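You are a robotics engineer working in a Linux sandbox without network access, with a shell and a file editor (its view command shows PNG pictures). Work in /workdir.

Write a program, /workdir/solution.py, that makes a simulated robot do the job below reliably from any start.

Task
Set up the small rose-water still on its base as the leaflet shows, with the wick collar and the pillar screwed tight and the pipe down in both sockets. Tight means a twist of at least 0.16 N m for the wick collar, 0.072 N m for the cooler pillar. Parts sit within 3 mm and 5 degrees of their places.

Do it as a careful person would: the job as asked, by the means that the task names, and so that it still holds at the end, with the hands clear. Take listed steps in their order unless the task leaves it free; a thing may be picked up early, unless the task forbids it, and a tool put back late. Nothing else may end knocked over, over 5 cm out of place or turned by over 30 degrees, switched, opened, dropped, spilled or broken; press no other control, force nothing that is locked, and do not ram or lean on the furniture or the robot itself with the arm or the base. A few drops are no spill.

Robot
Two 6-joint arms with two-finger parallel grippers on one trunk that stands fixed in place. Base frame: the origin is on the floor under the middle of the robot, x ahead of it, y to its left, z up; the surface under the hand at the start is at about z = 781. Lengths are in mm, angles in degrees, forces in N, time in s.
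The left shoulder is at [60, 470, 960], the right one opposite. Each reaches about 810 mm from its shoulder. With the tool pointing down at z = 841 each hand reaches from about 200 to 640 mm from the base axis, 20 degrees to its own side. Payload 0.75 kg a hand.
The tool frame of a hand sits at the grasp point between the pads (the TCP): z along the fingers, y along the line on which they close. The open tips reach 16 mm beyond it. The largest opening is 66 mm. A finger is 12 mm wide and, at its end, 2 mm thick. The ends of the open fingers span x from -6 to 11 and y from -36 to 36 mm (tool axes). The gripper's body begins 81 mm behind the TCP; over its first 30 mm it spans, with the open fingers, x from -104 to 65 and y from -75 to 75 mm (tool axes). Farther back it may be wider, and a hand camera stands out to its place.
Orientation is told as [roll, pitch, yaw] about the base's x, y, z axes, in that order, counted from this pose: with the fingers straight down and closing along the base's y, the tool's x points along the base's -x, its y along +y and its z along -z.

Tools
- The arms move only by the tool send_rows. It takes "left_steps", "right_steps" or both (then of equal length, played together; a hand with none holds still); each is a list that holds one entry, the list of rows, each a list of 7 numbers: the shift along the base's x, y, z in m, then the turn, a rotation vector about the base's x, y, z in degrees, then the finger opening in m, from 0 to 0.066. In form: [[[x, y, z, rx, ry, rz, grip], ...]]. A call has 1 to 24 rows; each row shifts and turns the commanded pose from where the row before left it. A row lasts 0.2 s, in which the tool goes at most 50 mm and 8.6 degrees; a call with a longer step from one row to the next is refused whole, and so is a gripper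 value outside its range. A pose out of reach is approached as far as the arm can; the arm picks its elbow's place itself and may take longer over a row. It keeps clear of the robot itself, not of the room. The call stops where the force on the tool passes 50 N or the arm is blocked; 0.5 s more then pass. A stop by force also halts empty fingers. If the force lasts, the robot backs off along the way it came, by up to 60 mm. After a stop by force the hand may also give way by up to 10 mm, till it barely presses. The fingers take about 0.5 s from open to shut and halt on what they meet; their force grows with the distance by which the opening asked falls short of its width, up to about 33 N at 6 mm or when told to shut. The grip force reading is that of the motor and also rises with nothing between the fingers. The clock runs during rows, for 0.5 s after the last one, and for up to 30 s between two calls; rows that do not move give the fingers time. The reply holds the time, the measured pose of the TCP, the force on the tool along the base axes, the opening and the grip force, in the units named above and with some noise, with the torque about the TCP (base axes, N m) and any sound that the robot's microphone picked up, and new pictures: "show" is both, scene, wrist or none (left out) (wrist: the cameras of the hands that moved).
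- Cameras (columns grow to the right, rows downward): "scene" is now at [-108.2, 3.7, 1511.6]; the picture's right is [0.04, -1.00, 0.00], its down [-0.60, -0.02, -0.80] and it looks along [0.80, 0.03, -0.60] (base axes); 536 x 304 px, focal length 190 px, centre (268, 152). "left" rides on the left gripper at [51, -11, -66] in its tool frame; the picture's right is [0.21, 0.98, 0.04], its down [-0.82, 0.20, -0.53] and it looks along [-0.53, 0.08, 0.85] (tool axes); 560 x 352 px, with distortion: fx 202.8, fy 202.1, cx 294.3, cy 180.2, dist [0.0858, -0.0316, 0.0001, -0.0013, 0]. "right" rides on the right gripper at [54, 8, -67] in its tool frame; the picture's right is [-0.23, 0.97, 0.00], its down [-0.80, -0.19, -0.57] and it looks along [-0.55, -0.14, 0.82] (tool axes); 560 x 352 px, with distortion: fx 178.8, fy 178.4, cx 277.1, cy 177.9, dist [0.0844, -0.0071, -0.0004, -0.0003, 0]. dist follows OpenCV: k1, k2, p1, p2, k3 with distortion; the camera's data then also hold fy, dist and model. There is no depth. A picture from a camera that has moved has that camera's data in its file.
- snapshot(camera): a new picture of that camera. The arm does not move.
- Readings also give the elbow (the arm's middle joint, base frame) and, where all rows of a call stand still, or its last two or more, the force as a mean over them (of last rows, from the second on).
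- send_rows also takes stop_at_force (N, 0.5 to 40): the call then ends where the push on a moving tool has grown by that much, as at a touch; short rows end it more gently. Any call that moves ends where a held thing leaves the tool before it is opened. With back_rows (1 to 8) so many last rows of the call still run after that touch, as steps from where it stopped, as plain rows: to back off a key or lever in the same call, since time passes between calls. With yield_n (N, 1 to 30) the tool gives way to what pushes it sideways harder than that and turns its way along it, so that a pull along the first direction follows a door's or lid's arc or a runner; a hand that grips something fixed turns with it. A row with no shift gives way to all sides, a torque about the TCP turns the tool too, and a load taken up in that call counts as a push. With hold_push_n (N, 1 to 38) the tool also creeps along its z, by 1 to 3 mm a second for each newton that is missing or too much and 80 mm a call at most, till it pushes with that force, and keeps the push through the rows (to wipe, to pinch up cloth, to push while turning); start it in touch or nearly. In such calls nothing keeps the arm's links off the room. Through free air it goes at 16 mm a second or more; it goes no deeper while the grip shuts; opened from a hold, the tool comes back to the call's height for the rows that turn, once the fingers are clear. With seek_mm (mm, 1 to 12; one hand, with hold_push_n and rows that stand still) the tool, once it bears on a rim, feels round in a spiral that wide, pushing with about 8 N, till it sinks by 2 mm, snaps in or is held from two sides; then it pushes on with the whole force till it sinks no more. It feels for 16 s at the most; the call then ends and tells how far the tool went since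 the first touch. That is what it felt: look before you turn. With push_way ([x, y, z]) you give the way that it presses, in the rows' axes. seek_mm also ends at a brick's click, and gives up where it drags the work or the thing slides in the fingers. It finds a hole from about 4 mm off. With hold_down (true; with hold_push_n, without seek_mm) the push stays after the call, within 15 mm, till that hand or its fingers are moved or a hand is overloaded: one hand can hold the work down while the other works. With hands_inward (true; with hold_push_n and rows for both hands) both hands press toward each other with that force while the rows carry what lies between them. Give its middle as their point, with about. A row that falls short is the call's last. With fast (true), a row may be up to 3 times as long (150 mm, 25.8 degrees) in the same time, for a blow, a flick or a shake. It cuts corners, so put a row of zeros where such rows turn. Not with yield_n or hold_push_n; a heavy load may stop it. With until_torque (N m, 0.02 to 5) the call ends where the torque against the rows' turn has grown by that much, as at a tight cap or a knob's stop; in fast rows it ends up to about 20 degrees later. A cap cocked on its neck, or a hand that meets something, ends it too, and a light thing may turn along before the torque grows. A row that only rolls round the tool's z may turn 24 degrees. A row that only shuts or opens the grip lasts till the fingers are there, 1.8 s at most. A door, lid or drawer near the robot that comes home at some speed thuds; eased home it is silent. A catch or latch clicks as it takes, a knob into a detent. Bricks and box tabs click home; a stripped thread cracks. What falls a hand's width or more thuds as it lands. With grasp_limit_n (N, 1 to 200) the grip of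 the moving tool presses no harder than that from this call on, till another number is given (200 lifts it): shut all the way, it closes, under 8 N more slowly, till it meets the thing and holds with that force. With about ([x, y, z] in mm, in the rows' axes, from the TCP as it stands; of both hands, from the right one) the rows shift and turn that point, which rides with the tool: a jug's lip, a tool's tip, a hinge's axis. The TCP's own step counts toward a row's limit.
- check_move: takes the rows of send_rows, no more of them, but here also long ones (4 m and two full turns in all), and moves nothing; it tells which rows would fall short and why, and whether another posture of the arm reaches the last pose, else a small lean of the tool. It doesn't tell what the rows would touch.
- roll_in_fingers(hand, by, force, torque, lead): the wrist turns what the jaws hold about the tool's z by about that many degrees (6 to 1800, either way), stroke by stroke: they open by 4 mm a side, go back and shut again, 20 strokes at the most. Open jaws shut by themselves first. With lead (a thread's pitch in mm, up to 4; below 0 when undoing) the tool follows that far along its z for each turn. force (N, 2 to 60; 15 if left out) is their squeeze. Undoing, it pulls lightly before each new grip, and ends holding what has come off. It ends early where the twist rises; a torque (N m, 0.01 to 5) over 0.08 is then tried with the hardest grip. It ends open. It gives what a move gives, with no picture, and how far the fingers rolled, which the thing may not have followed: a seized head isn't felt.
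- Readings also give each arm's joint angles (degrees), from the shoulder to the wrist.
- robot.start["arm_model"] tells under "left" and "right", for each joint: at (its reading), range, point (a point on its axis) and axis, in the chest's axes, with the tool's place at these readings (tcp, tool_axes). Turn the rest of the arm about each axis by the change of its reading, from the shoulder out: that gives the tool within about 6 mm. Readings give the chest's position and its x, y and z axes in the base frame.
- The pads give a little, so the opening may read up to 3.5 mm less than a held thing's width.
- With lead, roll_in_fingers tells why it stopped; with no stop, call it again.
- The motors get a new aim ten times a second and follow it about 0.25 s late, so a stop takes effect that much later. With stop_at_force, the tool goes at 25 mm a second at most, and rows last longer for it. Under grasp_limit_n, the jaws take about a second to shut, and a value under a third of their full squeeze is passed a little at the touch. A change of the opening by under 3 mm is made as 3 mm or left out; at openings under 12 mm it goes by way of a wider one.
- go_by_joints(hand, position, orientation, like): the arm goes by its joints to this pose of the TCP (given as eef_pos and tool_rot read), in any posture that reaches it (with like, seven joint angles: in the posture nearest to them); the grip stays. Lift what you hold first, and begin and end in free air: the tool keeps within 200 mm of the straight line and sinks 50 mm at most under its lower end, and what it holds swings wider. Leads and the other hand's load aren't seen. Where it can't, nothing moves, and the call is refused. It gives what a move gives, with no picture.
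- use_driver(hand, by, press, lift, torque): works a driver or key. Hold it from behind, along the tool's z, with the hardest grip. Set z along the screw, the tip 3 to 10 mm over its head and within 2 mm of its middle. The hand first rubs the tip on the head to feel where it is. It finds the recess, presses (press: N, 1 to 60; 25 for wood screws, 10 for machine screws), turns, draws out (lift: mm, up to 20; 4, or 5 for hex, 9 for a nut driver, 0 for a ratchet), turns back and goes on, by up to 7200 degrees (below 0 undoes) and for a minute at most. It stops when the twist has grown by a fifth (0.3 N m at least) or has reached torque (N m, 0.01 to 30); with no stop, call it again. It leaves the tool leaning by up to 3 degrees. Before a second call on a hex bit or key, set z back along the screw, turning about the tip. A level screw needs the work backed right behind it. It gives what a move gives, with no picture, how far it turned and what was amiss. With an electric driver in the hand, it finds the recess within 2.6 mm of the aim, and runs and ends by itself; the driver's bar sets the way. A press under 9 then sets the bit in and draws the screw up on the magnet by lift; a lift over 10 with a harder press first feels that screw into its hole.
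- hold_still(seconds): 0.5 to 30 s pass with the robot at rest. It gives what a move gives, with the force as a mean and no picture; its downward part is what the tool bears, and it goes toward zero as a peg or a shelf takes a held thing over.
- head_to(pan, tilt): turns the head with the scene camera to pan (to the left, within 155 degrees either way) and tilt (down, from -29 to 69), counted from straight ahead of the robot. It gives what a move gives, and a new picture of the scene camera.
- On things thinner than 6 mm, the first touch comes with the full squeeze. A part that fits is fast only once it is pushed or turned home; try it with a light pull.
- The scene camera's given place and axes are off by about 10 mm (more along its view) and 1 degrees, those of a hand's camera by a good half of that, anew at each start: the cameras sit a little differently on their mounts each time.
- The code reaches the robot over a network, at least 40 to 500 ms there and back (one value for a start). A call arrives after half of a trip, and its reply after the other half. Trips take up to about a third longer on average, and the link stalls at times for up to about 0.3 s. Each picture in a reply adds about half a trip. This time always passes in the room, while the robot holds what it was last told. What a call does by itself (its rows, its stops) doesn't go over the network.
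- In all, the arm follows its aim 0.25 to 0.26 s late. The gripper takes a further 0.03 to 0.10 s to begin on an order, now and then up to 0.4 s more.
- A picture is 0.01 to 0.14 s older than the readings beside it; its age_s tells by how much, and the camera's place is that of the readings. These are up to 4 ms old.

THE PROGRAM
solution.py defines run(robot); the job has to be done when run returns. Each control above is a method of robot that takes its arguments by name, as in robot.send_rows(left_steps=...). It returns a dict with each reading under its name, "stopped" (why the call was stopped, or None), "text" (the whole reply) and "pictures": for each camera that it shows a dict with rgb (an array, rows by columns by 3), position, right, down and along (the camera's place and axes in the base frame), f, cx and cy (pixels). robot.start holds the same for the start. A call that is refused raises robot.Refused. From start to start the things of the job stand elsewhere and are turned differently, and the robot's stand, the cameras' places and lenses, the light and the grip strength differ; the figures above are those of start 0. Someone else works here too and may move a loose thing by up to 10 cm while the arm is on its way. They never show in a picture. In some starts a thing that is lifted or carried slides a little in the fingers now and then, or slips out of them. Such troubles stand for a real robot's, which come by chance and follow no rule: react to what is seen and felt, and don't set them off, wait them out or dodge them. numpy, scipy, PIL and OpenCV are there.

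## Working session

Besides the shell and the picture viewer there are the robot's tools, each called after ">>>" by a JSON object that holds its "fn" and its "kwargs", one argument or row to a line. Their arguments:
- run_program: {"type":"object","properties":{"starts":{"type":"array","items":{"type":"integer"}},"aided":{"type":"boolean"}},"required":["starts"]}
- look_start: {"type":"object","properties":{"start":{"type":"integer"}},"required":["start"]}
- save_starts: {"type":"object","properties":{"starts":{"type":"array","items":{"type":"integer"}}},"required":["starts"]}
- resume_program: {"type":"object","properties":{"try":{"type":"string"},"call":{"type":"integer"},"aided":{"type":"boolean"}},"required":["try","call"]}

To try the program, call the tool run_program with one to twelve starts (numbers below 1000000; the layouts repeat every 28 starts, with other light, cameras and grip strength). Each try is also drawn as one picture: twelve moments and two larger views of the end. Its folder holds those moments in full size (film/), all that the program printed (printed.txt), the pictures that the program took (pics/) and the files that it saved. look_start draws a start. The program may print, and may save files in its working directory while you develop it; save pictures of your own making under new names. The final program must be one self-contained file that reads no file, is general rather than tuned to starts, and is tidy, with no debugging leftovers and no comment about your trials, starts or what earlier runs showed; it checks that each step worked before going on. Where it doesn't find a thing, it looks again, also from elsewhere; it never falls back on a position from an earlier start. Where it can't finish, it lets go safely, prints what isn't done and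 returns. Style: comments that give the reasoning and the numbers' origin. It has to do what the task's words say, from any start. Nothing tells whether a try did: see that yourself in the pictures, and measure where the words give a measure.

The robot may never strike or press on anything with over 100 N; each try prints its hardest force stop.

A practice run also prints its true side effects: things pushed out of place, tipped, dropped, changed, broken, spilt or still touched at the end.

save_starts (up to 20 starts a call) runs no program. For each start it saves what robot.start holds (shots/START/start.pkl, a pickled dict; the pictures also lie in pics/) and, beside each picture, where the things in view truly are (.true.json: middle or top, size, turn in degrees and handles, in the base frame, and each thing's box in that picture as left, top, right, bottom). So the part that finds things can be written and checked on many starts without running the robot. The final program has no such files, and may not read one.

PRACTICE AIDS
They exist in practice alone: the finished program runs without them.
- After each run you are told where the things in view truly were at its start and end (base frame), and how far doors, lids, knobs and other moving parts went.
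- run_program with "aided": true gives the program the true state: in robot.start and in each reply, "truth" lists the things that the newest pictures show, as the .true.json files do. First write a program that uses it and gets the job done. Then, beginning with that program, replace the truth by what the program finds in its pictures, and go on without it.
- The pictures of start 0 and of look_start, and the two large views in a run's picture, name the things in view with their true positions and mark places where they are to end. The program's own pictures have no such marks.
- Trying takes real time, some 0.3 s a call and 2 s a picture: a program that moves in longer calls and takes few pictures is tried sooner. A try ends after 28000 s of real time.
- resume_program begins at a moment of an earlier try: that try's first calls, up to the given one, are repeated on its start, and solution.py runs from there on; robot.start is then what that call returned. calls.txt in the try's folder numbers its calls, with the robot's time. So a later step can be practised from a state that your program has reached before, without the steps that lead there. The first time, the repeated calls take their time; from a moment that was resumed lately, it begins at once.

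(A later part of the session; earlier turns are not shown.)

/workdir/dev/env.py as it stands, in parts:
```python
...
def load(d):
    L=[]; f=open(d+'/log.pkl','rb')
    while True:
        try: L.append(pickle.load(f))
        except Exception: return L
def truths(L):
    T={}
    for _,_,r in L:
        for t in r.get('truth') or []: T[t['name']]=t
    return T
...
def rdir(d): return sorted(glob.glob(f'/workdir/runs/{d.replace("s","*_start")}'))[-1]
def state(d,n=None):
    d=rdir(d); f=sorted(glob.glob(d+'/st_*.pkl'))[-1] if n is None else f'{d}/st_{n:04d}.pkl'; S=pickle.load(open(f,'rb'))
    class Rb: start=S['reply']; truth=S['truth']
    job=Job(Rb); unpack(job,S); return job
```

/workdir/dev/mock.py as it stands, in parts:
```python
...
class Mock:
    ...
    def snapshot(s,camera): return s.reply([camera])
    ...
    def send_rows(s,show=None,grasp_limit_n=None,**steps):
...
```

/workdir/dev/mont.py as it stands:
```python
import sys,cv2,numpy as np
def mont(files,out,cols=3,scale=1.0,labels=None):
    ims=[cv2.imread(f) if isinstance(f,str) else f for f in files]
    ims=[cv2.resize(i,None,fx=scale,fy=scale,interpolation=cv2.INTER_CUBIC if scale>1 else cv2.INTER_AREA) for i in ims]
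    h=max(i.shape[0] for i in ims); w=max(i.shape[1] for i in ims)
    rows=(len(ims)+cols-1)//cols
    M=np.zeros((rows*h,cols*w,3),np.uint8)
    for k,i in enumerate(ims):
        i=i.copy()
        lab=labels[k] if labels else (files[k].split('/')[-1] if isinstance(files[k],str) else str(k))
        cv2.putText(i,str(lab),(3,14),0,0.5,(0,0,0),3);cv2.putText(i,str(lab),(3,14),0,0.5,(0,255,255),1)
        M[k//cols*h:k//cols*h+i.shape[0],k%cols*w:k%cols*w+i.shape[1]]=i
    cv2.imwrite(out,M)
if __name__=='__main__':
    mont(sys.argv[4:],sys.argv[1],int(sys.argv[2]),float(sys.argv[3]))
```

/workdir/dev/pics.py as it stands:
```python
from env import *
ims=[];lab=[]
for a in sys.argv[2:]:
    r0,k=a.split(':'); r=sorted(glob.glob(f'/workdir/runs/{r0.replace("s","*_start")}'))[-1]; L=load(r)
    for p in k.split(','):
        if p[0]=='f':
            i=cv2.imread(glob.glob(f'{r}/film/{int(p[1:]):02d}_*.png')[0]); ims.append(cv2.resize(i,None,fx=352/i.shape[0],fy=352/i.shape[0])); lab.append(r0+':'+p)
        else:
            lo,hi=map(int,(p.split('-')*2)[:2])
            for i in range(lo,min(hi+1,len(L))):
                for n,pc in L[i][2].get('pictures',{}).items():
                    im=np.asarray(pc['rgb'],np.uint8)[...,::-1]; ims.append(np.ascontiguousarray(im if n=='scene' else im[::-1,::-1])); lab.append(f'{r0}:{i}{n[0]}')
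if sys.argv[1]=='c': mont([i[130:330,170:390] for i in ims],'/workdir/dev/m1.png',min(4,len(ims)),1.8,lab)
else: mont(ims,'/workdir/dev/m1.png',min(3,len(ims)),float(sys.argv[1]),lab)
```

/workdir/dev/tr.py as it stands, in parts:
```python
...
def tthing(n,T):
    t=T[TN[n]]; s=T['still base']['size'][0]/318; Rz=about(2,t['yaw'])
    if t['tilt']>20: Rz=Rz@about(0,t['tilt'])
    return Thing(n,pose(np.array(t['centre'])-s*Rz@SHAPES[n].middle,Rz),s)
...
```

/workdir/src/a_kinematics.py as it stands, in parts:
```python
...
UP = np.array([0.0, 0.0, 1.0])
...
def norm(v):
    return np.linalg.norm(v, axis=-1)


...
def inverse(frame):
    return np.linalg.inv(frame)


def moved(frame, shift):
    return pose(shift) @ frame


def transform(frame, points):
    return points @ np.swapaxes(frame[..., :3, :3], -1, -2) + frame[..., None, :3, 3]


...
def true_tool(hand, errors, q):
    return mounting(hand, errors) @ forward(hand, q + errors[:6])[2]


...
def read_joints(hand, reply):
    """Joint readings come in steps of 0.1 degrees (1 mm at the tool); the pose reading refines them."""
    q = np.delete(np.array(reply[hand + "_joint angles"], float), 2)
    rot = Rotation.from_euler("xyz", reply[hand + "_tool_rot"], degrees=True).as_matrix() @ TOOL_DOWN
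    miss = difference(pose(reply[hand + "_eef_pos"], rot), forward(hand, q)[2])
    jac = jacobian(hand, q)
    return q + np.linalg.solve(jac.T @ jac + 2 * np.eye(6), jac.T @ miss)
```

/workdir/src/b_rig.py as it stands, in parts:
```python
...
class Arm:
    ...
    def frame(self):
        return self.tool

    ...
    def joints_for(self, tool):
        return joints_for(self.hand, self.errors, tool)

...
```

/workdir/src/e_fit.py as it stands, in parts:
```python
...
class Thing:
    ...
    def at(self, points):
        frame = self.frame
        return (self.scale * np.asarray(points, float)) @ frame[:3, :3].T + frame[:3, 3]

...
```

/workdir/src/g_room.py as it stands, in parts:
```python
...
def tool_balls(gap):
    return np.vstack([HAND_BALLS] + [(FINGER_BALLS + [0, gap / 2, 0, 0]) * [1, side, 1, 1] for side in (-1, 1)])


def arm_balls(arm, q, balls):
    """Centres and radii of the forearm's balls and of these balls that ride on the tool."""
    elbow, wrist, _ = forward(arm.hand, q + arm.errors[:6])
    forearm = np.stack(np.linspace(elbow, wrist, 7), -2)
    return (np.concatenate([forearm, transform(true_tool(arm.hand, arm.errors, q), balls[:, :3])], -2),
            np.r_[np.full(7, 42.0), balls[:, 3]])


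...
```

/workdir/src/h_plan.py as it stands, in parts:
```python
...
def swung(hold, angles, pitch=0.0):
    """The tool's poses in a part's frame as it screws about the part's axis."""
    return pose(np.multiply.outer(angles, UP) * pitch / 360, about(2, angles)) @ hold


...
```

View /workdir/dev/m1.png

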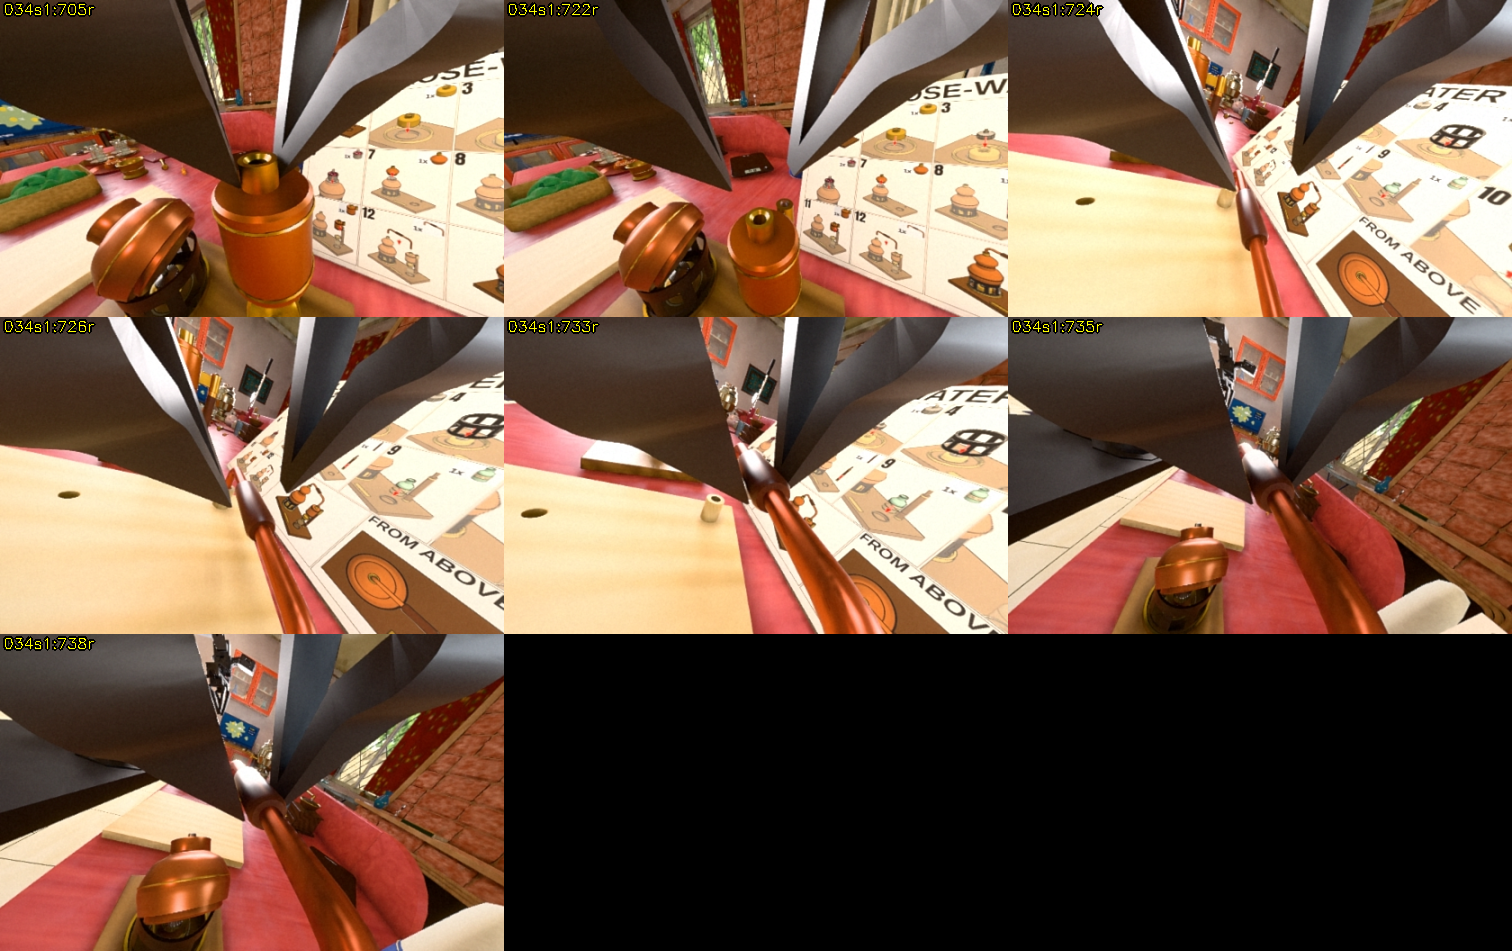

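```bash
cd /workdir/dev; grep -n "== tighten pillar" -A45 ../runs/034_start1/dbg.txt | cut -c1-150 | head -50; python3 - <<'E'
from env import *
L=load(rdir('034s1'))
for i in range(500,514):
    n,a,r=L[i]
    h='right' if 'right_steps' in a else 'left'
    if n=='send_rows':
        s=np.array(a[h+'_steps'][0]); print(i,h,len(s),s[:,:3].sum(0)*1000,s[:,3:6].sum(0),s[-1,6],r['time_s'],r[h+'_eef_pos'],r[h+'_joint angles'],r['stopped'])
    else: print(i,n)
print(L[509][2]['text'])
E
```

```text
323:== tighten pillar call 456 t 689.7
324-  strokes 17.2 right 45.0 112.0 110.0
325-   check base 0.74 1898 [-0.  -0.  -0.5  0.   0.1  0. ]
326-   check pillar 0.9 429 [-0.3  0.   0.   0.1  0.2  0. ]
327-   check pillar 0.87 448 [-0.1 -0.4  0.2  0.   0.1  0. ]
328-   approach [ 0.5  0.1  1.1 -0.4 -0.1 -0.1] [-1.1, -0.5, 3.1]
329-   grip 15.6 16.1 18.6
330-   stroke 110 0.215 -0.025 22.0
331-     TRUE 472 pillar [ 0.3 -0.1  3.3] yaw 141 tilt 0 base 512,-32,-71
332-   grip 15.6 16.1 21.6
333-   stroke 220 0.178 -0.05 22.0
334-     TRUE 478 pillar [-0.  -1.   2.3] yaw 31 tilt 0 base 511,-33,-71
335-   grip 15.6 16.1 20.6
336-   stroke 330 0.175 -0.041 22.0
337-     TRUE 483 pillar [-0.   0.2  2.3] yaw -76 tilt 0 base 511,-33,-72
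338-   grip 15.6 16.1 19.4
339-   stroke 440 0.203 0.006 22.0
340-     TRUE 490 pillar [-0.   0.2  2.3] yaw 174 tilt 0 base 510,-34,-72
341-   grip 15.6 16.1 20.5
342-   stroke 550 0.174 -0.029 22.0
343-     TRUE 497 pillar [-0.3 -0.8  1.3] yaw 64 tilt 0 base 511,-34,-72
344-   grip 15.6 16.1 21.3
345-   stroke 660 0.215 0.025 22.0
346-     TRUE 502 pillar [-0.   0.2  1.3] yaw -46 tilt 0 base 510,-34,-72
347-   grip 15.2 16.1 21.1
348-   stroke 770 0.195 -0.008 22.0
349-     TRUE 508 pillar [-0.   0.2  1.3] yaw -157 tilt 0 base 511,-34,-72
350-   grip 15.2 16.1 21.3
351-   stroke 880 0.218 0.019 22.0
352-     TRUE 514 pillar [ 0.9 -0.1  1.3] yaw 92 tilt 0 base 510,-35,-72
353-   grip 15.2 16.1 21.9
354-   stroke 990 0.206 0.004 22.0
355-     TRUE 519 pillar [ 0.9 -0.1  0.3] yaw -17 tilt 0 base 510,-35,-72
356-   grip 15.6 16.1 21.3
357-   stroke 1100 0.152 -0.053 22.0
358-     TRUE 525 pillar [ 0.9 -0.1  0.3] yaw -125 tilt 0 base 510,-35,-72
359-   grip 15.6 16.1 20.9
360-   stroke 1210 0.249 0.046 22.0
361-     TRUE 531 pillar [ 0.6 -1.1  0.3] yaw 126 tilt 0 base 510,-36,-72
362-   grip 15.6 16.1 20.1
363-   stroke 1320 0.209 0.007 22.0
364-     TRUE 538 pillar [ 0.6 -1.1 -0.7] yaw 17 tilt 0 base 510,-37,-72
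365-   grip 15.6 16.1 20.4
366-   stroke 1430 0.169 -0.034 22.0
367-     TRUE 546 pillar [-0.3  0.5 -0.7] yaw -92 tilt 0 base 509,-37,-73
368-   grip 15.6 16.1 21.3
500 right 1 [ 0.21 -0.14  0.03] [ 0.01 -0.01  0.15] 0.03008185426734963 762.3 [594.8, -109.1, 926.0] [21.8, 51.3, 0.0, 47.1, 48.6, 66.1, -74.1] None
501 right 2 [0. 0. 0.] [0. 0. 0.] 0.0 763.8 [595.0, -108.7, 927.2] [21.8, 51.4, 0.0, 46.7, 48.4, 66.4, -74.1] None
502 right 14 [ -9.85   4.49 -18.14] [  -0.2    11.55 -107.73] 0.0 767.2 [586.9, -107.9, 910.0] [45.1, 52.2, 0.0, 44.6, -39.3, 68.1, 82.2] None
503 right 17 [ 9.79 -4.18 20.18] [  0.26 -11.92 107.77] 0.03008185426734963 771.2 [593.0, -108.2, 927.8] [22.0, 50.4, 0.0, 48.3, 48.4, 65.3, -74.1] None
504 snapshot
505 right 1 [-0.84 -0.56 -1.5 ] [-0.09  0.23 -0.17] 0.03008185426734963 772.1 [593.2, -108.5, 928.2] [21.9, 50.6, 0.0, 48.0, 48.5, 65.6, -74.4] None
506 right 1 [ 1.4  -0.52  0.26] [ 0.06 -0.18 -0.19] 0.03008185426734963 773.0 [593.8, -108.7, 926.6] [21.8, 50.8, 0.0, 47.8, 48.6, 65.7, -74.6] None
507 right 2 [0. 0. 0.] [0. 0. 0.] 0.0 774.6 [594.3, -108.8, 926.6] [21.8, 50.9, 0.0, 47.6, 48.6, 65.7, -74.6] None
508 right 14 [ -9.25   6.18 -17.69] [   0.34   11.81 -107.26] 0.0 777.9 [588.3, -108.4, 908.9] [44.9, 52.7, 0.0, 43.8, -39.1, 68.5, 81.9] None
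509 right 17 [10.13 -6.46 19.25] [ -0.34 -12.31 107.16] 0.03008185426734963 781.9 [596.1, -109.5, 927.4] [21.8, 50.6, 0.0, 48.1, 48.5, 65.0, -74.0] None
510 snapshot
511 right 1 [ 0.08 -0.74 -0.04] [-0.   -0.01  0.08] 0.03008185426734963 782.9 [596.1, -109.3, 927.1] [21.7, 51.1, 0.0, 47.4, 48.6, 65.6, -74.1] None
512 right 1 [-1.32 -0.39  0.82] [-0.07  0.16  0.23] 0.03008185426734963 783.7 [595.5, -109.6, 929.1] [21.7, 51.1, 0.0, 46.8, 48.5, 66.3, -74.3] None
513 right 2 [0. 0. 0.] [0. 0. 0.] 0.0 785.3 [595.5, -109.8, 929.1] [21.7, 51.1, 0.0, 46.8, 48.5, 66.3, -74.3] None
time_s: 781.9
left_eef_pos: [357.0, 470.5, 1132.2]
left_tool_rot: [-0.1, -17.6, 0.2]
left_contact_force: [7.4, -0.7, 3.5]
left_ft_torque: [0.05, -0.27, -0.02]
left_finger_gap: 35.0
left_grip_force: 0.0
left_joint angles: [-0.1, -22.0, 0.0, 100.0, 0.1, 84.4, 0.0]
left_elbow: [3.0, 469.9, 1259.9]
right_eef_pos: [596.1, -109.5, 927.4]
right_tool_rot: [6.0, -48.6, 78.0]
right_contact_force: [-18.2, -6.7, -1.0]
right_ft_torque: [-0.06, -0.15, -0.16]
right_finger_gap: 30.4
right_grip_force: 0.2
right_joint angles: [21.8, 50.6, 0.0, 48.1, 48.5, 65.0, -74.0]
right_elbow: [310.0, -370.1, 1104.1]
right joints allow a turn about the tool's z of: [250.0, -100.0]
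chest position: [0.1, 0.0, 960.1]
chest axes: [[1.0, 0.0, 0.0], [0.0, 1.0, 0.0], [0.0, 0.0, 1.0]]
head pan, tilt: [0.0, 47.9]
heard: thud, thud, thud
```

```bash
cd /workdir/dev; python3 - <<'E'
from env import *
L=load(rdir('034s1'))
print([k for k in L[509][2].keys()], L[509][2].get('heard'))
job=state('034s1',456); sc=job.scene; arm=job.rig.arms['right']
T=truths(L[:509])
things={n:tthing(n,T) for n in ('head','pot','pillar')}
for t in things.values(): t.frame=moved(t.frame,0*UP)
q0=read_joints('right',L[508][2]); q1=read_joints('right',L[509][2])
hold=inverse(things['pillar'].frame)@true_tool('right',arm.errors,q1)
for a in np.arange(-110,1,10):
    tool=things['pillar'].frame@swung(hold,a); q=arm.joints_for(tool)
    c,r=arm_balls(arm,q,tool_balls(30))
    out=[]
    for n in ('head','pot'):
        t=things[n]; d,i=cKDTree(t.at(t.shape.skin)).query(c); k=(d-r).argmin()
        out.append((n,round((d-r)[k],1),k,transform(inverse(tool),t.at(t.shape.skin)[i[k]][None])[0].round(),t.shape.skin[i[k]][2].round()))
    print(a,q.round(),out)
for r in glob.glob('/workdir/runs/03[234]_start*'):
    L=load(r); print(r,[(i,x[2]['heard']) for i,x in enumerate(L) if x[2].get('heard')])
E
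```

```text
['stopped', 'text', 'time_s', 'left_eef_pos', 'left_tool_rot', 'left_contact_force', 'left_ft_torque', 'left_finger_gap', 'left_grip_force', 'left_joint angles', 'left_elbow', 'right_eef_pos', 'right_tool_rot', 'right_contact_force', 'right_ft_torque', 'right_finger_gap', 'right_grip_force', 'right_joint angles', 'right_elbow', "right joints allow a turn about the tool's z of", 'chest position', 'chest axes', 'head pan, tilt', 'heard', 'truth', 'pictures'] thud, thud, thud
-110 [ 47.  54.  42. -40.  73.  83.] [('head', np.float64(15.6), np.int64(18), array([  38.,   74., -109.]), np.float64(34.0)), ('pot', np.float64(33.3), np.int64(18), array([ 60.,  78., -96.]), np.float64(83.0))]
-100 [ 46.  47.  56. -41.  61.  80.] [('head', np.float64(14.6), np.int64(18), array([  31.,   87., -102.]), np.float64(34.0)), ('pot', np.float64(32.5), np.int64(18), array([ 53.,  92., -89.]), np.float64(83.0))]
-90 [ 44.  41.  65. -40.  49.  74.] [('head', np.float64(20.5), np.int64(18), array([ 26.,  99., -97.]), np.float64(34.0)), ('pot', np.float64(37.4), np.int64(18), array([ 45., 107., -80.]), np.float64(83.0))]
-80 [ 42.  38.  72. -37.  39.  65.] [('head', np.float64(31.6), np.int64(18), array([ 16., 113., -88.]), np.float64(34.0)), ('pot', np.float64(47.2), np.int64(18), array([ 35., 121., -71.]), np.float64(83.0))]
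-70 [ 39.  35.  76. -30.  30.  50.] [('head', np.float64(46.2), np.int64(18), array([  5., 127., -77.]), np.float64(34.0)), ('pot', np.float64(60.4), np.int64(18), array([ 21., 135., -57.]), np.float64(83.0))]
-60 [ 36.  34.  79. -15.  24.  28.] [('head', np.float64(59.8), np.int64(12), array([-15., 136., -60.]), np.float64(36.0)), ('pot', np.float64(74.9), np.int64(18), array([ 28., 130., -27.]), np.float64(56.0))]
-50 [33. 34. 79.  8. 22. -2.] [('head', np.float64(72.5), np.int64(12), array([-32., 141., -43.]), np.float64(36.0)), ('pot', np.float64(88.9), np.int64(18), array([ 14., 138., -12.]), np.float64(56.0))]
-40 [ 30.  35.  77.  29.  26. -31.] [('head', np.float64(86.1), np.int64(12), array([-46., 143., -26.]), np.float64(34.0)), ('pot', np.float64(100.4), np.int64(84), array([ -3., 119.,  32.]), np.float64(36.0))]
-30 [ 27.  37.  74.  41.  33. -49.] [('head', np.float64(100.1), np.int64(12), array([-63., 140.,  -9.]), np.float64(34.0)), ('pot', np.float64(102.5), np.int64(83), array([-15., 114.,  47.]), np.float64(34.0))]
-20 [ 25.  40.  68.  46.  43. -61.] [('head', np.float64(114.0), np.int64(12), array([-80., 131.,   8.]), np.float64(34.0)), ('pot', np.float64(103.8), np.int64(70), array([-29., 105.,  61.]), np.float64(34.0))]
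-10 [ 23.  44.  60.  48.  53. -69.] [('head', np.float64(125.1), np.int64(88), array([-96., 114.,  27.]), np.float64(32.0)), ('pot', np.float64(104.8), np.int64(70), array([-41.,  94.,  73.]), np.float64(34.0))]
0 [ 22.  51.  48.  48.  65. -74.] [('head', np.float64(130.8), np.int64(86), array([-109.,   97.,   41.]), np.float64(32.0)), ('pot', np.float64(105.9), np.int64(70), array([-50.,  83.,  82.]), np.float64(34.0))]
/workdir/runs/033_start1 []
/workdir/runs/033_start4 []
/workdir/runs/033_start9 []
/workdir/runs/034_start9 []
/workdir/runs/034_start13 []
/workdir/runs/033_start13 []
/workdir/runs/033_start18 []
/workdir/runs/033_start3 []
/workdir/runs/034_start3 []
/workdir/runs/034_start4 []
/workdir/runs/032_start0 []
/workdir/runs/034_start18 [(1169, 'thud, thud')]
/workdir/runs/034_start1 [(509, 'thud, thud, thud')]
```

```bash
cd /workdir/dev; ls ../runs/034_start1/film; sed -n 505,512p ../runs/034_start1/calls.txt | cut -c1-200;  python3 pics.py 0.9 034s1:504,510,f5,f6,f7
```

```text
00_0s.png
01_30s.png
02_107s.png
03_173s.png
04_244s.png
05_389s.png
06_537s.png
07_823s.png
08_964s.png
09_1131s.png
10_1468s.png
11_1665s.png
505 772.1 s send_rows
506 773.0 s send_rows
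507 774.6 s send_rows
508 777.9 s send_rows
509 781.9 s send_rows
510 782.0 s snapshot
511 782.9 s send_rows
512 783.7 s send_rows
```

View /workdir/dev/m1.png

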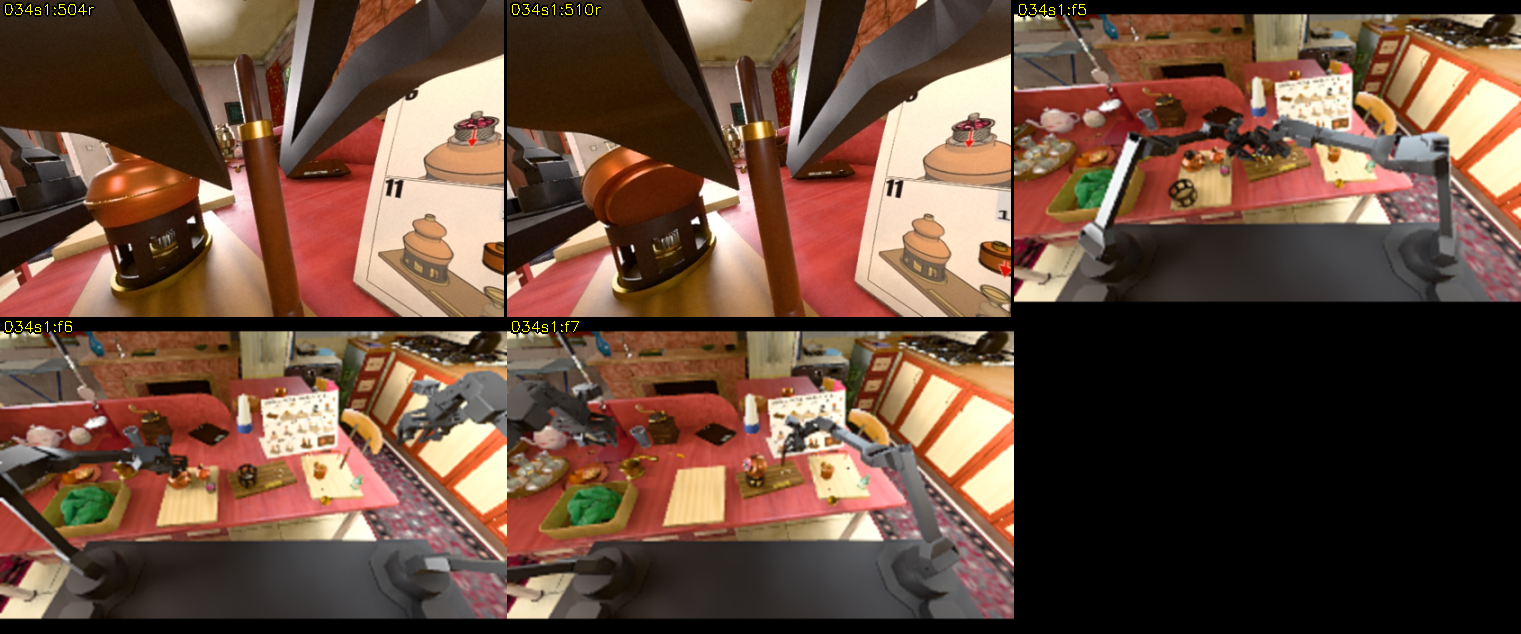

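```bash
cd /workdir; cp solution.py old/solution_034.py; cp -r src old/src4; cat > solution.py <<'E'
import pickle, numpy as np
def load(d):
    L=[]; f=open(d+'/log.pkl','rb')
    while len(L)<520:
        n,a,r=pickle.load(f); L.append((n,a))
    return L
def show(tag,r):
    print(tag,r['right_joint angles'],r.get('heard'),[(t['name'][:7],np.round(t['centre']).tolist(),round(t['tilt'])) for t in r['truth'] if t['name'] in('onion head',)])
def run(robot):
    L=load('/workdir/runs/034_start1')
    show('start',robot.start)
    robot.snapshot(camera='scene'); robot.snapshot(camera='right')
    show('509',robot.send_rows(**L[509][1],show='scene'))
E
```

```text
(no output)
```

>>> {"fn": "resume_program", "kwargs": {
  "try": "034_start1",
  "call": 508,
  "aided": true
}}

```text
start 1: the program ran to its end; ended at 782 s after 3 calls; force stops 0; side effects: rs head on the floor; the hand isn't clear of rs pillar; picture: runs/035_start1/film.png
truly, at the start (base frame, mm): still base middle [511.0, -31.0, 800.0], turned -71.0 degrees; spirit burner middle [300.0, 228.0, 823.0], turned -106.0 degrees; stove ring middle [303.0, 344.0, 838.0], turned 100.0 degrees; still pot middle [477.0, 352.0, 846.0], turned -1.0 degrees; petal basket middle [426.0, 200.0, 834.0], turned 100.0 degrees; onion head middle [512.0, 251.0, 844.0], turned 154.0 degrees; receiver bottle middle [442.0, -456.0, 841.0], turned 112.0 degrees; drip funnel middle [360.0, -300.0, 803.0], turned 148.0 degrees; cooler drum middle [530.0, -307.0, 835.0], turned -84.0 degrees; swan neck pipe middle [634.0, -361.0, 828.0], turned -89.0 degrees; wick collar middle [448.0, -362.0, 817.0], turned -113.0 degrees; cooler pillar middle [566.0, -432.0, 866.0], turned 123.0 degrees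; still pot board middle [422.0, 293.0, 794.0], turned -84.0 degrees; still cooler board middle [527.0, -363.0, 807.0], turned -89.0 degrees
truly, at the end (base frame, mm): still base middle [511.0, -34.0, 800.0], turned -72.0 degrees; spirit burner middle [488.0, 31.0, 813.0], turned 54.0 degrees; stove ring middle [489.0, 31.0, 836.0], turned 131.0 degrees; still pot middle [486.0, 37.0, 905.0], turned -82.0 degrees; petal basket middle [476.0, 55.0, 918.0], turned 52.0 degrees; onion head middle [1112.0, -604.0, 33.0], turned -104.0 degrees; receiver bottle middle [442.0, -456.0, 841.0], turned 112.0 degrees; drip funnel middle [360.0, -300.0, 803.0], turned 148.0 degrees; cooler drum middle [530.0, -307.0, 835.0], turned -84.0 degrees; swan neck pipe middle [634.0, -361.0, 828.0], turned -89.0 degrees; wick collar middle [488.0, 31.0, 834.0], turned -128.0 degrees; cooler pillar middle [590.0, -101.0, 883.0], turned 131.0 degrees; leaflet middle [802.0, -251.0, 916.0], turned -77.0 degrees; still cooler board middle [527.0, -363.0, 807.0], turned -89.0 degrees; still pot board middle [422.0, 294.0, 794.0], turned -84.0 degrees; small green t-shirt middle [333.0, 703.0, 819.0], its own corners (two of the hem, then the upper outer ends) [[319.0, 652.0, 791.0], [316.0, 718.0, 791.0], [301.0, 785.0, 791.0], [378.0, 643.0, 791.0]], the middle of its top edge [340.0, 759.0, 812.0], 20% lying open
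start [44.9, 52.7, 0.0, 43.8, -39.1, 68.5, 81.9] None [('onion h', [488.0, 33.0, 974.0], 0)]
509 [21.8, 50.6, 0.0, 48.2, 48.5, 64.9, -74.2] thud, thud, thud, thud [('onion h', [1106.0, -597.0, 33.0], 120)]
```

```bash
cd /workdir; cat > solution.py <<'E'
import pickle, numpy as np
def load(d):
    L=[]; f=open(d+'/log.pkl','rb')
    while len(L)<520:
        n,a,r=pickle.load(f); L.append((n,a))
    return L
def show(tag,r):
    print(tag,r['right_joint angles'],r['right_finger_gap'],r.get('heard'),[(np.round(t['centre']).tolist(),round(t['tilt'])) for t in r['truth'] if t['name'] in('onion head',)])
def run(robot):
    L=load('/workdir/runs/034_start1')
    robot.snapshot(camera='scene')
    for i,row in enumerate(L[509][1]['right_steps'][0][:7]):
        show(i,robot.send_rows(right_steps=[[row]]))
E
cd dev; python3 - <<'E'
from env import *
L=load(rdir('034s1'))
for i in (503,509): print(np.array(L[i][1]['right_steps'][0])[:6]*[1e3,1e3,1e3,1,1,1,1e3])
E
ls ../runs/035_start1/pics
```

```text
[[ 0.37 -0.11  2.3  -0.2  -0.05  0.08 30.08]
 [ 0.    0.    0.    0.    0.    0.   30.08]
 [ 0.    0.    0.    0.    0.    0.   30.08]
 [ 1.45 -2.32 26.29  1.72 -2.34  7.27 30.08]
 [ 0.16 -0.81  0.27 -0.03 -0.89  7.54 30.08]
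 [ 0.45 -0.7   0.66 -0.04 -0.94  7.59 30.08]]
[[ 0.11  0.07 22.9   1.19 -1.36 -0.07 30.08]
 [ 0.    0.    0.    0.    0.    0.   30.08]
 [ 0.    0.    0.    0.    0.    0.   30.08]
 [ 1.8  -3.92  5.32  0.3  -1.16  7.13 30.08]
 [ 0.16 -0.79  0.35 -0.05 -0.93  7.53 30.08]
 [ 0.45 -0.7   0.74 -0.06 -0.98  7.58 30.08]]
556_scene.json
556_scene.png
557_right.json
557_right.png
558_scene.json
558_scene.png
```

>>> {"fn": "resume_program", "kwargs": {
  "try": "034_start1",
  "call": 508,
  "aided": true
}}

```text
start 1: the program ran to its end; ended at 784 s after 8 calls; force stops 0; side effects: rs head on the floor; the hand isn't clear of rs pillar; picture: runs/036_start1/film.png
truly, at the start (base frame, mm): still base middle [511.0, -31.0, 800.0], turned -71.0 degrees; spirit burner middle [300.0, 228.0, 823.0], turned -106.0 degrees; stove ring middle [303.0, 344.0, 838.0], turned 100.0 degrees; still pot middle [477.0, 352.0, 846.0], turned -1.0 degrees; petal basket middle [426.0, 200.0, 834.0], turned 100.0 degrees; onion head middle [512.0, 251.0, 844.0], turned 154.0 degrees; receiver bottle middle [442.0, -456.0, 841.0], turned 112.0 degrees; drip funnel middle [360.0, -300.0, 803.0], turned 148.0 degrees; cooler drum middle [530.0, -307.0, 835.0], turned -84.0 degrees; swan neck pipe middle [634.0, -361.0, 828.0], turned -89.0 degrees; wick collar middle [448.0, -362.0, 817.0], turned -113.0 degrees; cooler pillar middle [566.0, -432.0, 866.0], turned 123.0 degrees; still pot board middle [422.0, 293.0, 794.0], turned -84.0 degrees; still cooler board middle [527.0, -363.0, 807.0], turned -89.0 degrees
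truly, at the end (base frame, mm): still base middle [511.0, -34.0, 800.0], turned -72.0 degrees; spirit burner middle [488.0, 31.0, 813.0], turned 54.0 degrees; stove ring middle [489.0, 31.0, 836.0], turned 131.0 degrees; still pot middle [486.0, 37.0, 905.0], turned -82.0 degrees; petal basket middle [476.0, 55.0, 918.0], turned 52.0 degrees; onion head middle [923.0, -46.0, 41.0], turned 153.0 degrees; receiver bottle middle [442.0, -456.0, 841.0], turned 112.0 degrees; drip funnel middle [360.0, -300.0, 803.0], turned 148.0 degrees; cooler drum middle [530.0, -307.0, 835.0], turned -84.0 degrees; swan neck pipe middle [634.0, -361.0, 828.0], turned -89.0 degrees; cooler pillar middle [590.0, -101.0, 883.0], turned 131.0 degrees; leaflet middle [802.0, -251.0, 916.0], turned -77.0 degrees; still cooler board middle [527.0, -363.0, 807.0], turned -89.0 degrees; still pot board middle [422.0, 294.0, 794.0], turned -84.0 degrees; small green t-shirt middle [333.0, 703.0, 819.0], its own corners (two of the hem, then the upper outer ends) [[319.0, 652.0, 791.0], [316.0, 718.0, 791.0], [301.0, 785.0, 791.0], [378.0, 643.0, 791.0]], the middle of its top edge [340.0, 759.0, 812.0], 20% lying open; sugar loaf middle [948.0, 63.0, 898.0], turned 58.0 degrees
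0 [45.3, 53.1, 0.0, 42.6, -39.0, 69.1, 81.9] 30.4 thud, thud, thud, thud [([668.0, -171.0, 97.0], 92)]
1 [45.3, 53.1, 0.0, 42.6, -39.0, 69.1, 81.9] 30.4 thud [([923.0, -193.0, 48.0], 90)]
2 [45.3, 53.1, 0.0, 42.6, -39.0, 69.1, 81.9] 30.4 None [([793.0, -191.0, 41.0], 69)]
3 [44.4, 48.1, 0.0, 52.3, -39.1, 60.0, 79.3] 30.4 None [([740.0, -95.0, 41.0], 69)]
4 [43.2, 44.2, 0.0, 59.5, -38.5, 51.8, 74.2] 30.4 None [([792.0, -14.0, 41.0], 69)]
5 [41.8, 40.7, 0.0, 66.3, -37.5, 43.1, 68.7] 30.4 None [([871.0, -7.0, 41.0], 69)]
6 [40.1, 38.5, 0.0, 70.3, -33.7, 36.2, 59.8] 30.4 None [([922.0, -45.0, 41.0], 69)]
```

```bash
cd /workdir; cat > solution.py <<'E'
import numpy as np
def show(tag,r):
    print(tag,r['right_joint angles'],r['right_finger_gap'],r['right_contact_force'],r.get('heard'),[(np.round(t['centre'],1).tolist(),round(t['tilt'])) for t in r['truth'] if t['name'] in('onion head',)])
def run(robot):
    robot.snapshot(camera='scene')
    show('wait',robot.hold_still(seconds=3))
    show('open',robot.send_rows(right_steps=[[[0,0,0,0,0,0,.03]]],show='scene'))
    for k in range(4): show('step',robot.send_rows(right_steps=[[[0,0,.0229/4,1.19/4,-1.36/4,0,.03]]]))
E
```

```text
(no output)
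```

>>> {"fn": "resume_program", "kwargs": {
  "try": "034_start1",
  "call": 508,
  "aided": true
}}

```text
start 1: the program ran to its end; ended at 786 s after 7 calls; force stops 0; side effects: rs head on the floor; the hand isn't clear of rs pillar; picture: runs/037_start1/film.png
truly, at the start (base frame, mm): still base middle [511.0, -31.0, 800.0], turned -71.0 degrees; spirit burner middle [300.0, 228.0, 823.0], turned -106.0 degrees; stove ring middle [303.0, 344.0, 838.0], turned 100.0 degrees; still pot middle [477.0, 352.0, 846.0], turned -1.0 degrees; petal basket middle [426.0, 200.0, 834.0], turned 100.0 degrees; onion head middle [512.0, 251.0, 844.0], turned 154.0 degrees; receiver bottle middle [442.0, -456.0, 841.0], turned 112.0 degrees; drip funnel middle [360.0, -300.0, 803.0], turned 148.0 degrees; cooler drum middle [530.0, -307.0, 835.0], turned -84.0 degrees; swan neck pipe middle [634.0, -361.0, 828.0], turned -89.0 degrees; wick collar middle [448.0, -362.0, 817.0], turned -113.0 degrees; cooler pillar middle [566.0, -432.0, 866.0], turned 123.0 degrees; still pot board middle [422.0, 293.0, 794.0], turned -84.0 degrees; still cooler board middle [527.0, -363.0, 807.0], turned -89.0 degrees
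truly, at the end (base frame, mm): still base middle [511.0, -34.0, 800.0], turned -72.0 degrees; spirit burner middle [488.0, 31.0, 813.0], turned 54.0 degrees; stove ring middle [489.0, 31.0, 836.0], turned 131.0 degrees; still pot middle [486.0, 37.0, 905.0], turned -82.0 degrees; petal basket middle [476.0, 55.0, 918.0], turned 52.0 degrees; onion head middle [962.0, -676.0, 33.0], turned 128.0 degrees; drip funnel middle [360.0, -300.0, 803.0], turned 148.0 degrees; cooler drum middle [530.0, -307.0, 835.0], turned -84.0 degrees; swan neck pipe middle [634.0, -361.0, 828.0], turned -89.0 degrees; cooler pillar middle [590.0, -101.0, 883.0], turned 131.0 degrees; leaflet middle [802.0, -251.0, 916.0], turned -77.0 degrees; still cooler board middle [527.0, -363.0, 807.0], turned -89.0 degrees; still pot board middle [422.0, 294.0, 794.0], turned -84.0 degrees; small green t-shirt middle [333.0, 703.0, 819.0], its own corners (two of the hem, then the upper outer ends) [[319.0, 652.0, 791.0], [316.0, 718.0, 791.0], [301.0, 785.0, 791.0], [378.0, 643.0, 791.0]], the middle of its top edge [340.0, 759.0, 812.0], 20% lying open; sugar loaf middle [948.0, 63.0, 898.0], turned 58.0 degrees; small wicker basket middle [327.0, 701.0, 821.0], turned -83.0 degrees
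wait [45.0, 53.1, 0.0, 43.1, -39.1, 69.1, 82.0] 15.2 [-17.9, -18.5, 0.7] thud, thud, thud [([1034.0, -665.0, 33.0], 118)]
open [45.2, 53.1, 0.0, 43.0, -39.0, 69.0, 82.0] 30.4 [-5.2, -5.3, 1.8] None [([1036.0, -663.0, 33.0], 119)]
step [45.3, 53.1, 0.0, 42.7, -39.0, 69.0, 82.0] 30.4 [-14.4, -14.8, -2.0] None [([972.0, -687.0, 33.0], 119)]
step [45.3, 53.1, 0.0, 42.6, -39.0, 69.0, 82.1] 30.4 [4.1, 4.3, 0.3] None [([947.0, -607.0, 33.0], 119)]
step [45.3, 53.1, 0.0, 42.7, -39.1, 69.0, 82.3] 30.4 [9.6, 9.1, -0.1] None [([1039.0, -619.0, 33.0], 120)]
step [45.3, 53.1, 0.0, 42.3, -39.1, 69.5, 81.9] 30.4 [-7.6, -8.8, -4.4] None [([957.0, -673.0, 33.0], 120)]
```

```bash
cd /workdir; cat > solution.py <<'E'
import numpy as np
def head(r): return [(np.round(t['centre'],1).tolist(),round(t['tilt'])) for t in r['truth'] if t['name'] in('onion head',)]
def show(tag,r):
    print(tag,r['right_eef_pos'],r['right_joint angles'],r.get('heard'),head(r))
def run(robot):
    robot.snapshot(camera='scene')
    r=robot.send_rows(right_steps=[[[0,0,0,0,0,0,.066]]*4]); show('open',r); h0=head(r)[0][0]
    import pickle; L=[]
    for k in range(16):
        r=robot.send_rows(right_steps=[[[-.0008,.002,0,0,0,0,.066]]],show='scene'); L.append(r); pickle.dump(L,open('L.pkl','wb'))
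        if not head(r) or np.linalg.norm(np.subtract(head(r)[0][0],h0))>2.5: break
    show(k,r)
E
```

```text
(no output)
```

>>> {"fn": "resume_program", "kwargs": {
  "try": "034_start1",
  "call": 502,
  "aided": true
}}

```text
start 1: the program ran to its end; ended at 782 s after 18 calls; force stops 0; side effects: rs head is still touched; picture: runs/038_start1/film.png
truly, at the start (base frame, mm): still base middle [511.0, -31.0, 800.0], turned -71.0 degrees; spirit burner middle [300.0, 228.0, 823.0], turned -106.0 degrees; stove ring middle [303.0, 344.0, 838.0], turned 100.0 degrees; still pot middle [477.0, 352.0, 846.0], turned -1.0 degrees; petal basket middle [426.0, 200.0, 834.0], turned 100.0 degrees; onion head middle [512.0, 251.0, 844.0], turned 154.0 degrees; receiver bottle middle [442.0, -456.0, 841.0], turned 112.0 degrees; drip funnel middle [360.0, -300.0, 803.0], turned 148.0 degrees; cooler drum middle [530.0, -307.0, 835.0], turned -84.0 degrees; swan neck pipe middle [634.0, -361.0, 828.0], turned -89.0 degrees; wick collar middle [448.0, -362.0, 817.0], turned -113.0 degrees; cooler pillar middle [566.0, -432.0, 866.0], turned 123.0 degrees; still pot board middle [422.0, 293.0, 794.0], turned -84.0 degrees; still cooler board middle [527.0, -363.0, 807.0], turned -89.0 degrees
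truly, at the end (base frame, mm): still base middle [510.0, -34.0, 800.0], turned -72.0 degrees; spirit burner middle [488.0, 32.0, 813.0], turned 54.0 degrees; stove ring middle [488.0, 33.0, 836.0], turned 130.0 degrees; still pot middle [488.0, 33.0, 903.0], turned -72.0 degrees; petal basket middle [488.0, 33.0, 928.0], turned 60.0 degrees; onion head middle [487.0, 33.0, 974.0], turned 109.0 degrees; receiver bottle middle [442.0, -456.0, 841.0], turned 112.0 degrees; drip funnel middle [360.0, -300.0, 803.0], turned 148.0 degrees; cooler drum middle [530.0, -307.0, 835.0], turned -84.0 degrees; swan neck pipe middle [634.0, -361.0, 828.0], turned -89.0 degrees; wick collar middle [488.0, 32.0, 834.0], turned -128.0 degrees; cooler pillar middle [589.0, -101.0, 883.0], turned -118.0 degrees; leaflet middle [802.0, -251.0, 916.0], turned -77.0 degrees; still cooler board middle [527.0, -363.0, 807.0], turned -89.0 degrees; still pot board middle [422.0, 293.0, 794.0], turned -84.0 degrees; small green t-shirt middle [333.0, 703.0, 819.0], its own corners (two of the hem, then the upper outer ends) [[319.0, 652.0, 791.0], [316.0, 718.0, 791.0], [301.0, 785.0, 791.0], [378.0, 643.0, 791.0]], the middle of its top edge [340.0, 759.0, 812.0], 20% lying open
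open [587.1, -106.6, 907.6] [45.2, 53.1, 0.0, 43.1, -39.0, 69.0, 82.1] None [([487.0, 33.0, 974.0], 0)]
15 [573.9, -73.9, 909.0] [48.3, 59.2, 0.0, 31.2, -38.5, 75.3, 81.1] None [([487.0, 33.0, 974.0], 0)]
```

```bash
cd /workdir/dev; python3 - <<'E'
from env import *
job=state('034s1',456); arm=job.rig.arms['right']
for r in pickle.load(open(rdir('038s1')+'/L.pkl','rb'))[::2]:
    T={t['name']:t for t in r['truth']}; t=tthing('head',T); q=read_joints('right',r); tool=true_tool('right',arm.errors,q)
    c,rr=arm_balls(arm,q,tool_balls(66)); d,i=cKDTree(t.at(t.shape.skin)).query(c); k=(d-rr).argmin()
    print(round((d-rr)[k],1),k,transform(inverse(tool),t.at(t.shape.skin)[i[k]][None])[0].round(),T['onion head']['centre'],T['onion head']['tilt'],T['onion head']['yaw'],T['still pot']['yaw'])
L=load(rdir('034s1'))
for i in range(405,510,8):
    T={t['name']:t for t in L[i][2]['truth']}
    if 'onion head' in T and 'still pot' in T: print(i,T['onion head']['yaw'],T['still pot']['yaw'],T.get('petal basket',{}).get('yaw'),T['stove ring']['yaw'])
E
```

```text
25.5 18 [  45.   78. -114.] [487.0, 33.0, 974.0] 0 109.0 -72.0
21.2 18 [  42.   75. -112.] [487.0, 33.0, 974.0] 0 109.0 -72.0
18.8 18 [  42.   71. -110.] [487.0, 33.0, 974.0] 0 109.0 -72.0
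15.1 18 [  39.   71. -108.] [487.0, 33.0, 974.0] 0 109.0 -72.0
11.0 18 [  35.   70. -106.] [487.0, 33.0, 974.0] 0 109.0 -72.0
8.2 18 [  35.   66. -103.] [487.0, 33.0, 974.0] 0 109.0 -72.0
4.6 18 [  31.   66. -102.] [487.0, 33.0, 974.0] 0 109.0 -72.0
1.5 18 [  29.   63. -100.] [487.0, 33.0, 974.0] 0 109.0 -72.0
405 110.0 -71.0 60.0 131.0
413 109.0 -71.0 60.0 131.0
421 109.0 -71.0 60.0 131.0
429 109.0 -71.0 60.0 131.0
437 110.0 -71.0 61.0 131.0
445 109.0 -71.0 60.0 131.0
453 109.0 -71.0 61.0 131.0
461 109.0 -71.0 61.0 131.0
469 109.0 -71.0 61.0 131.0
477 109.0 -72.0 60.0 131.0
485 109.0 -72.0 60.0 130.0
493 109.0 -72.0 60.0 130.0
501 109.0 -72.0 60.0 130.0
509 95.0 -83.0 52.0 131.0
```

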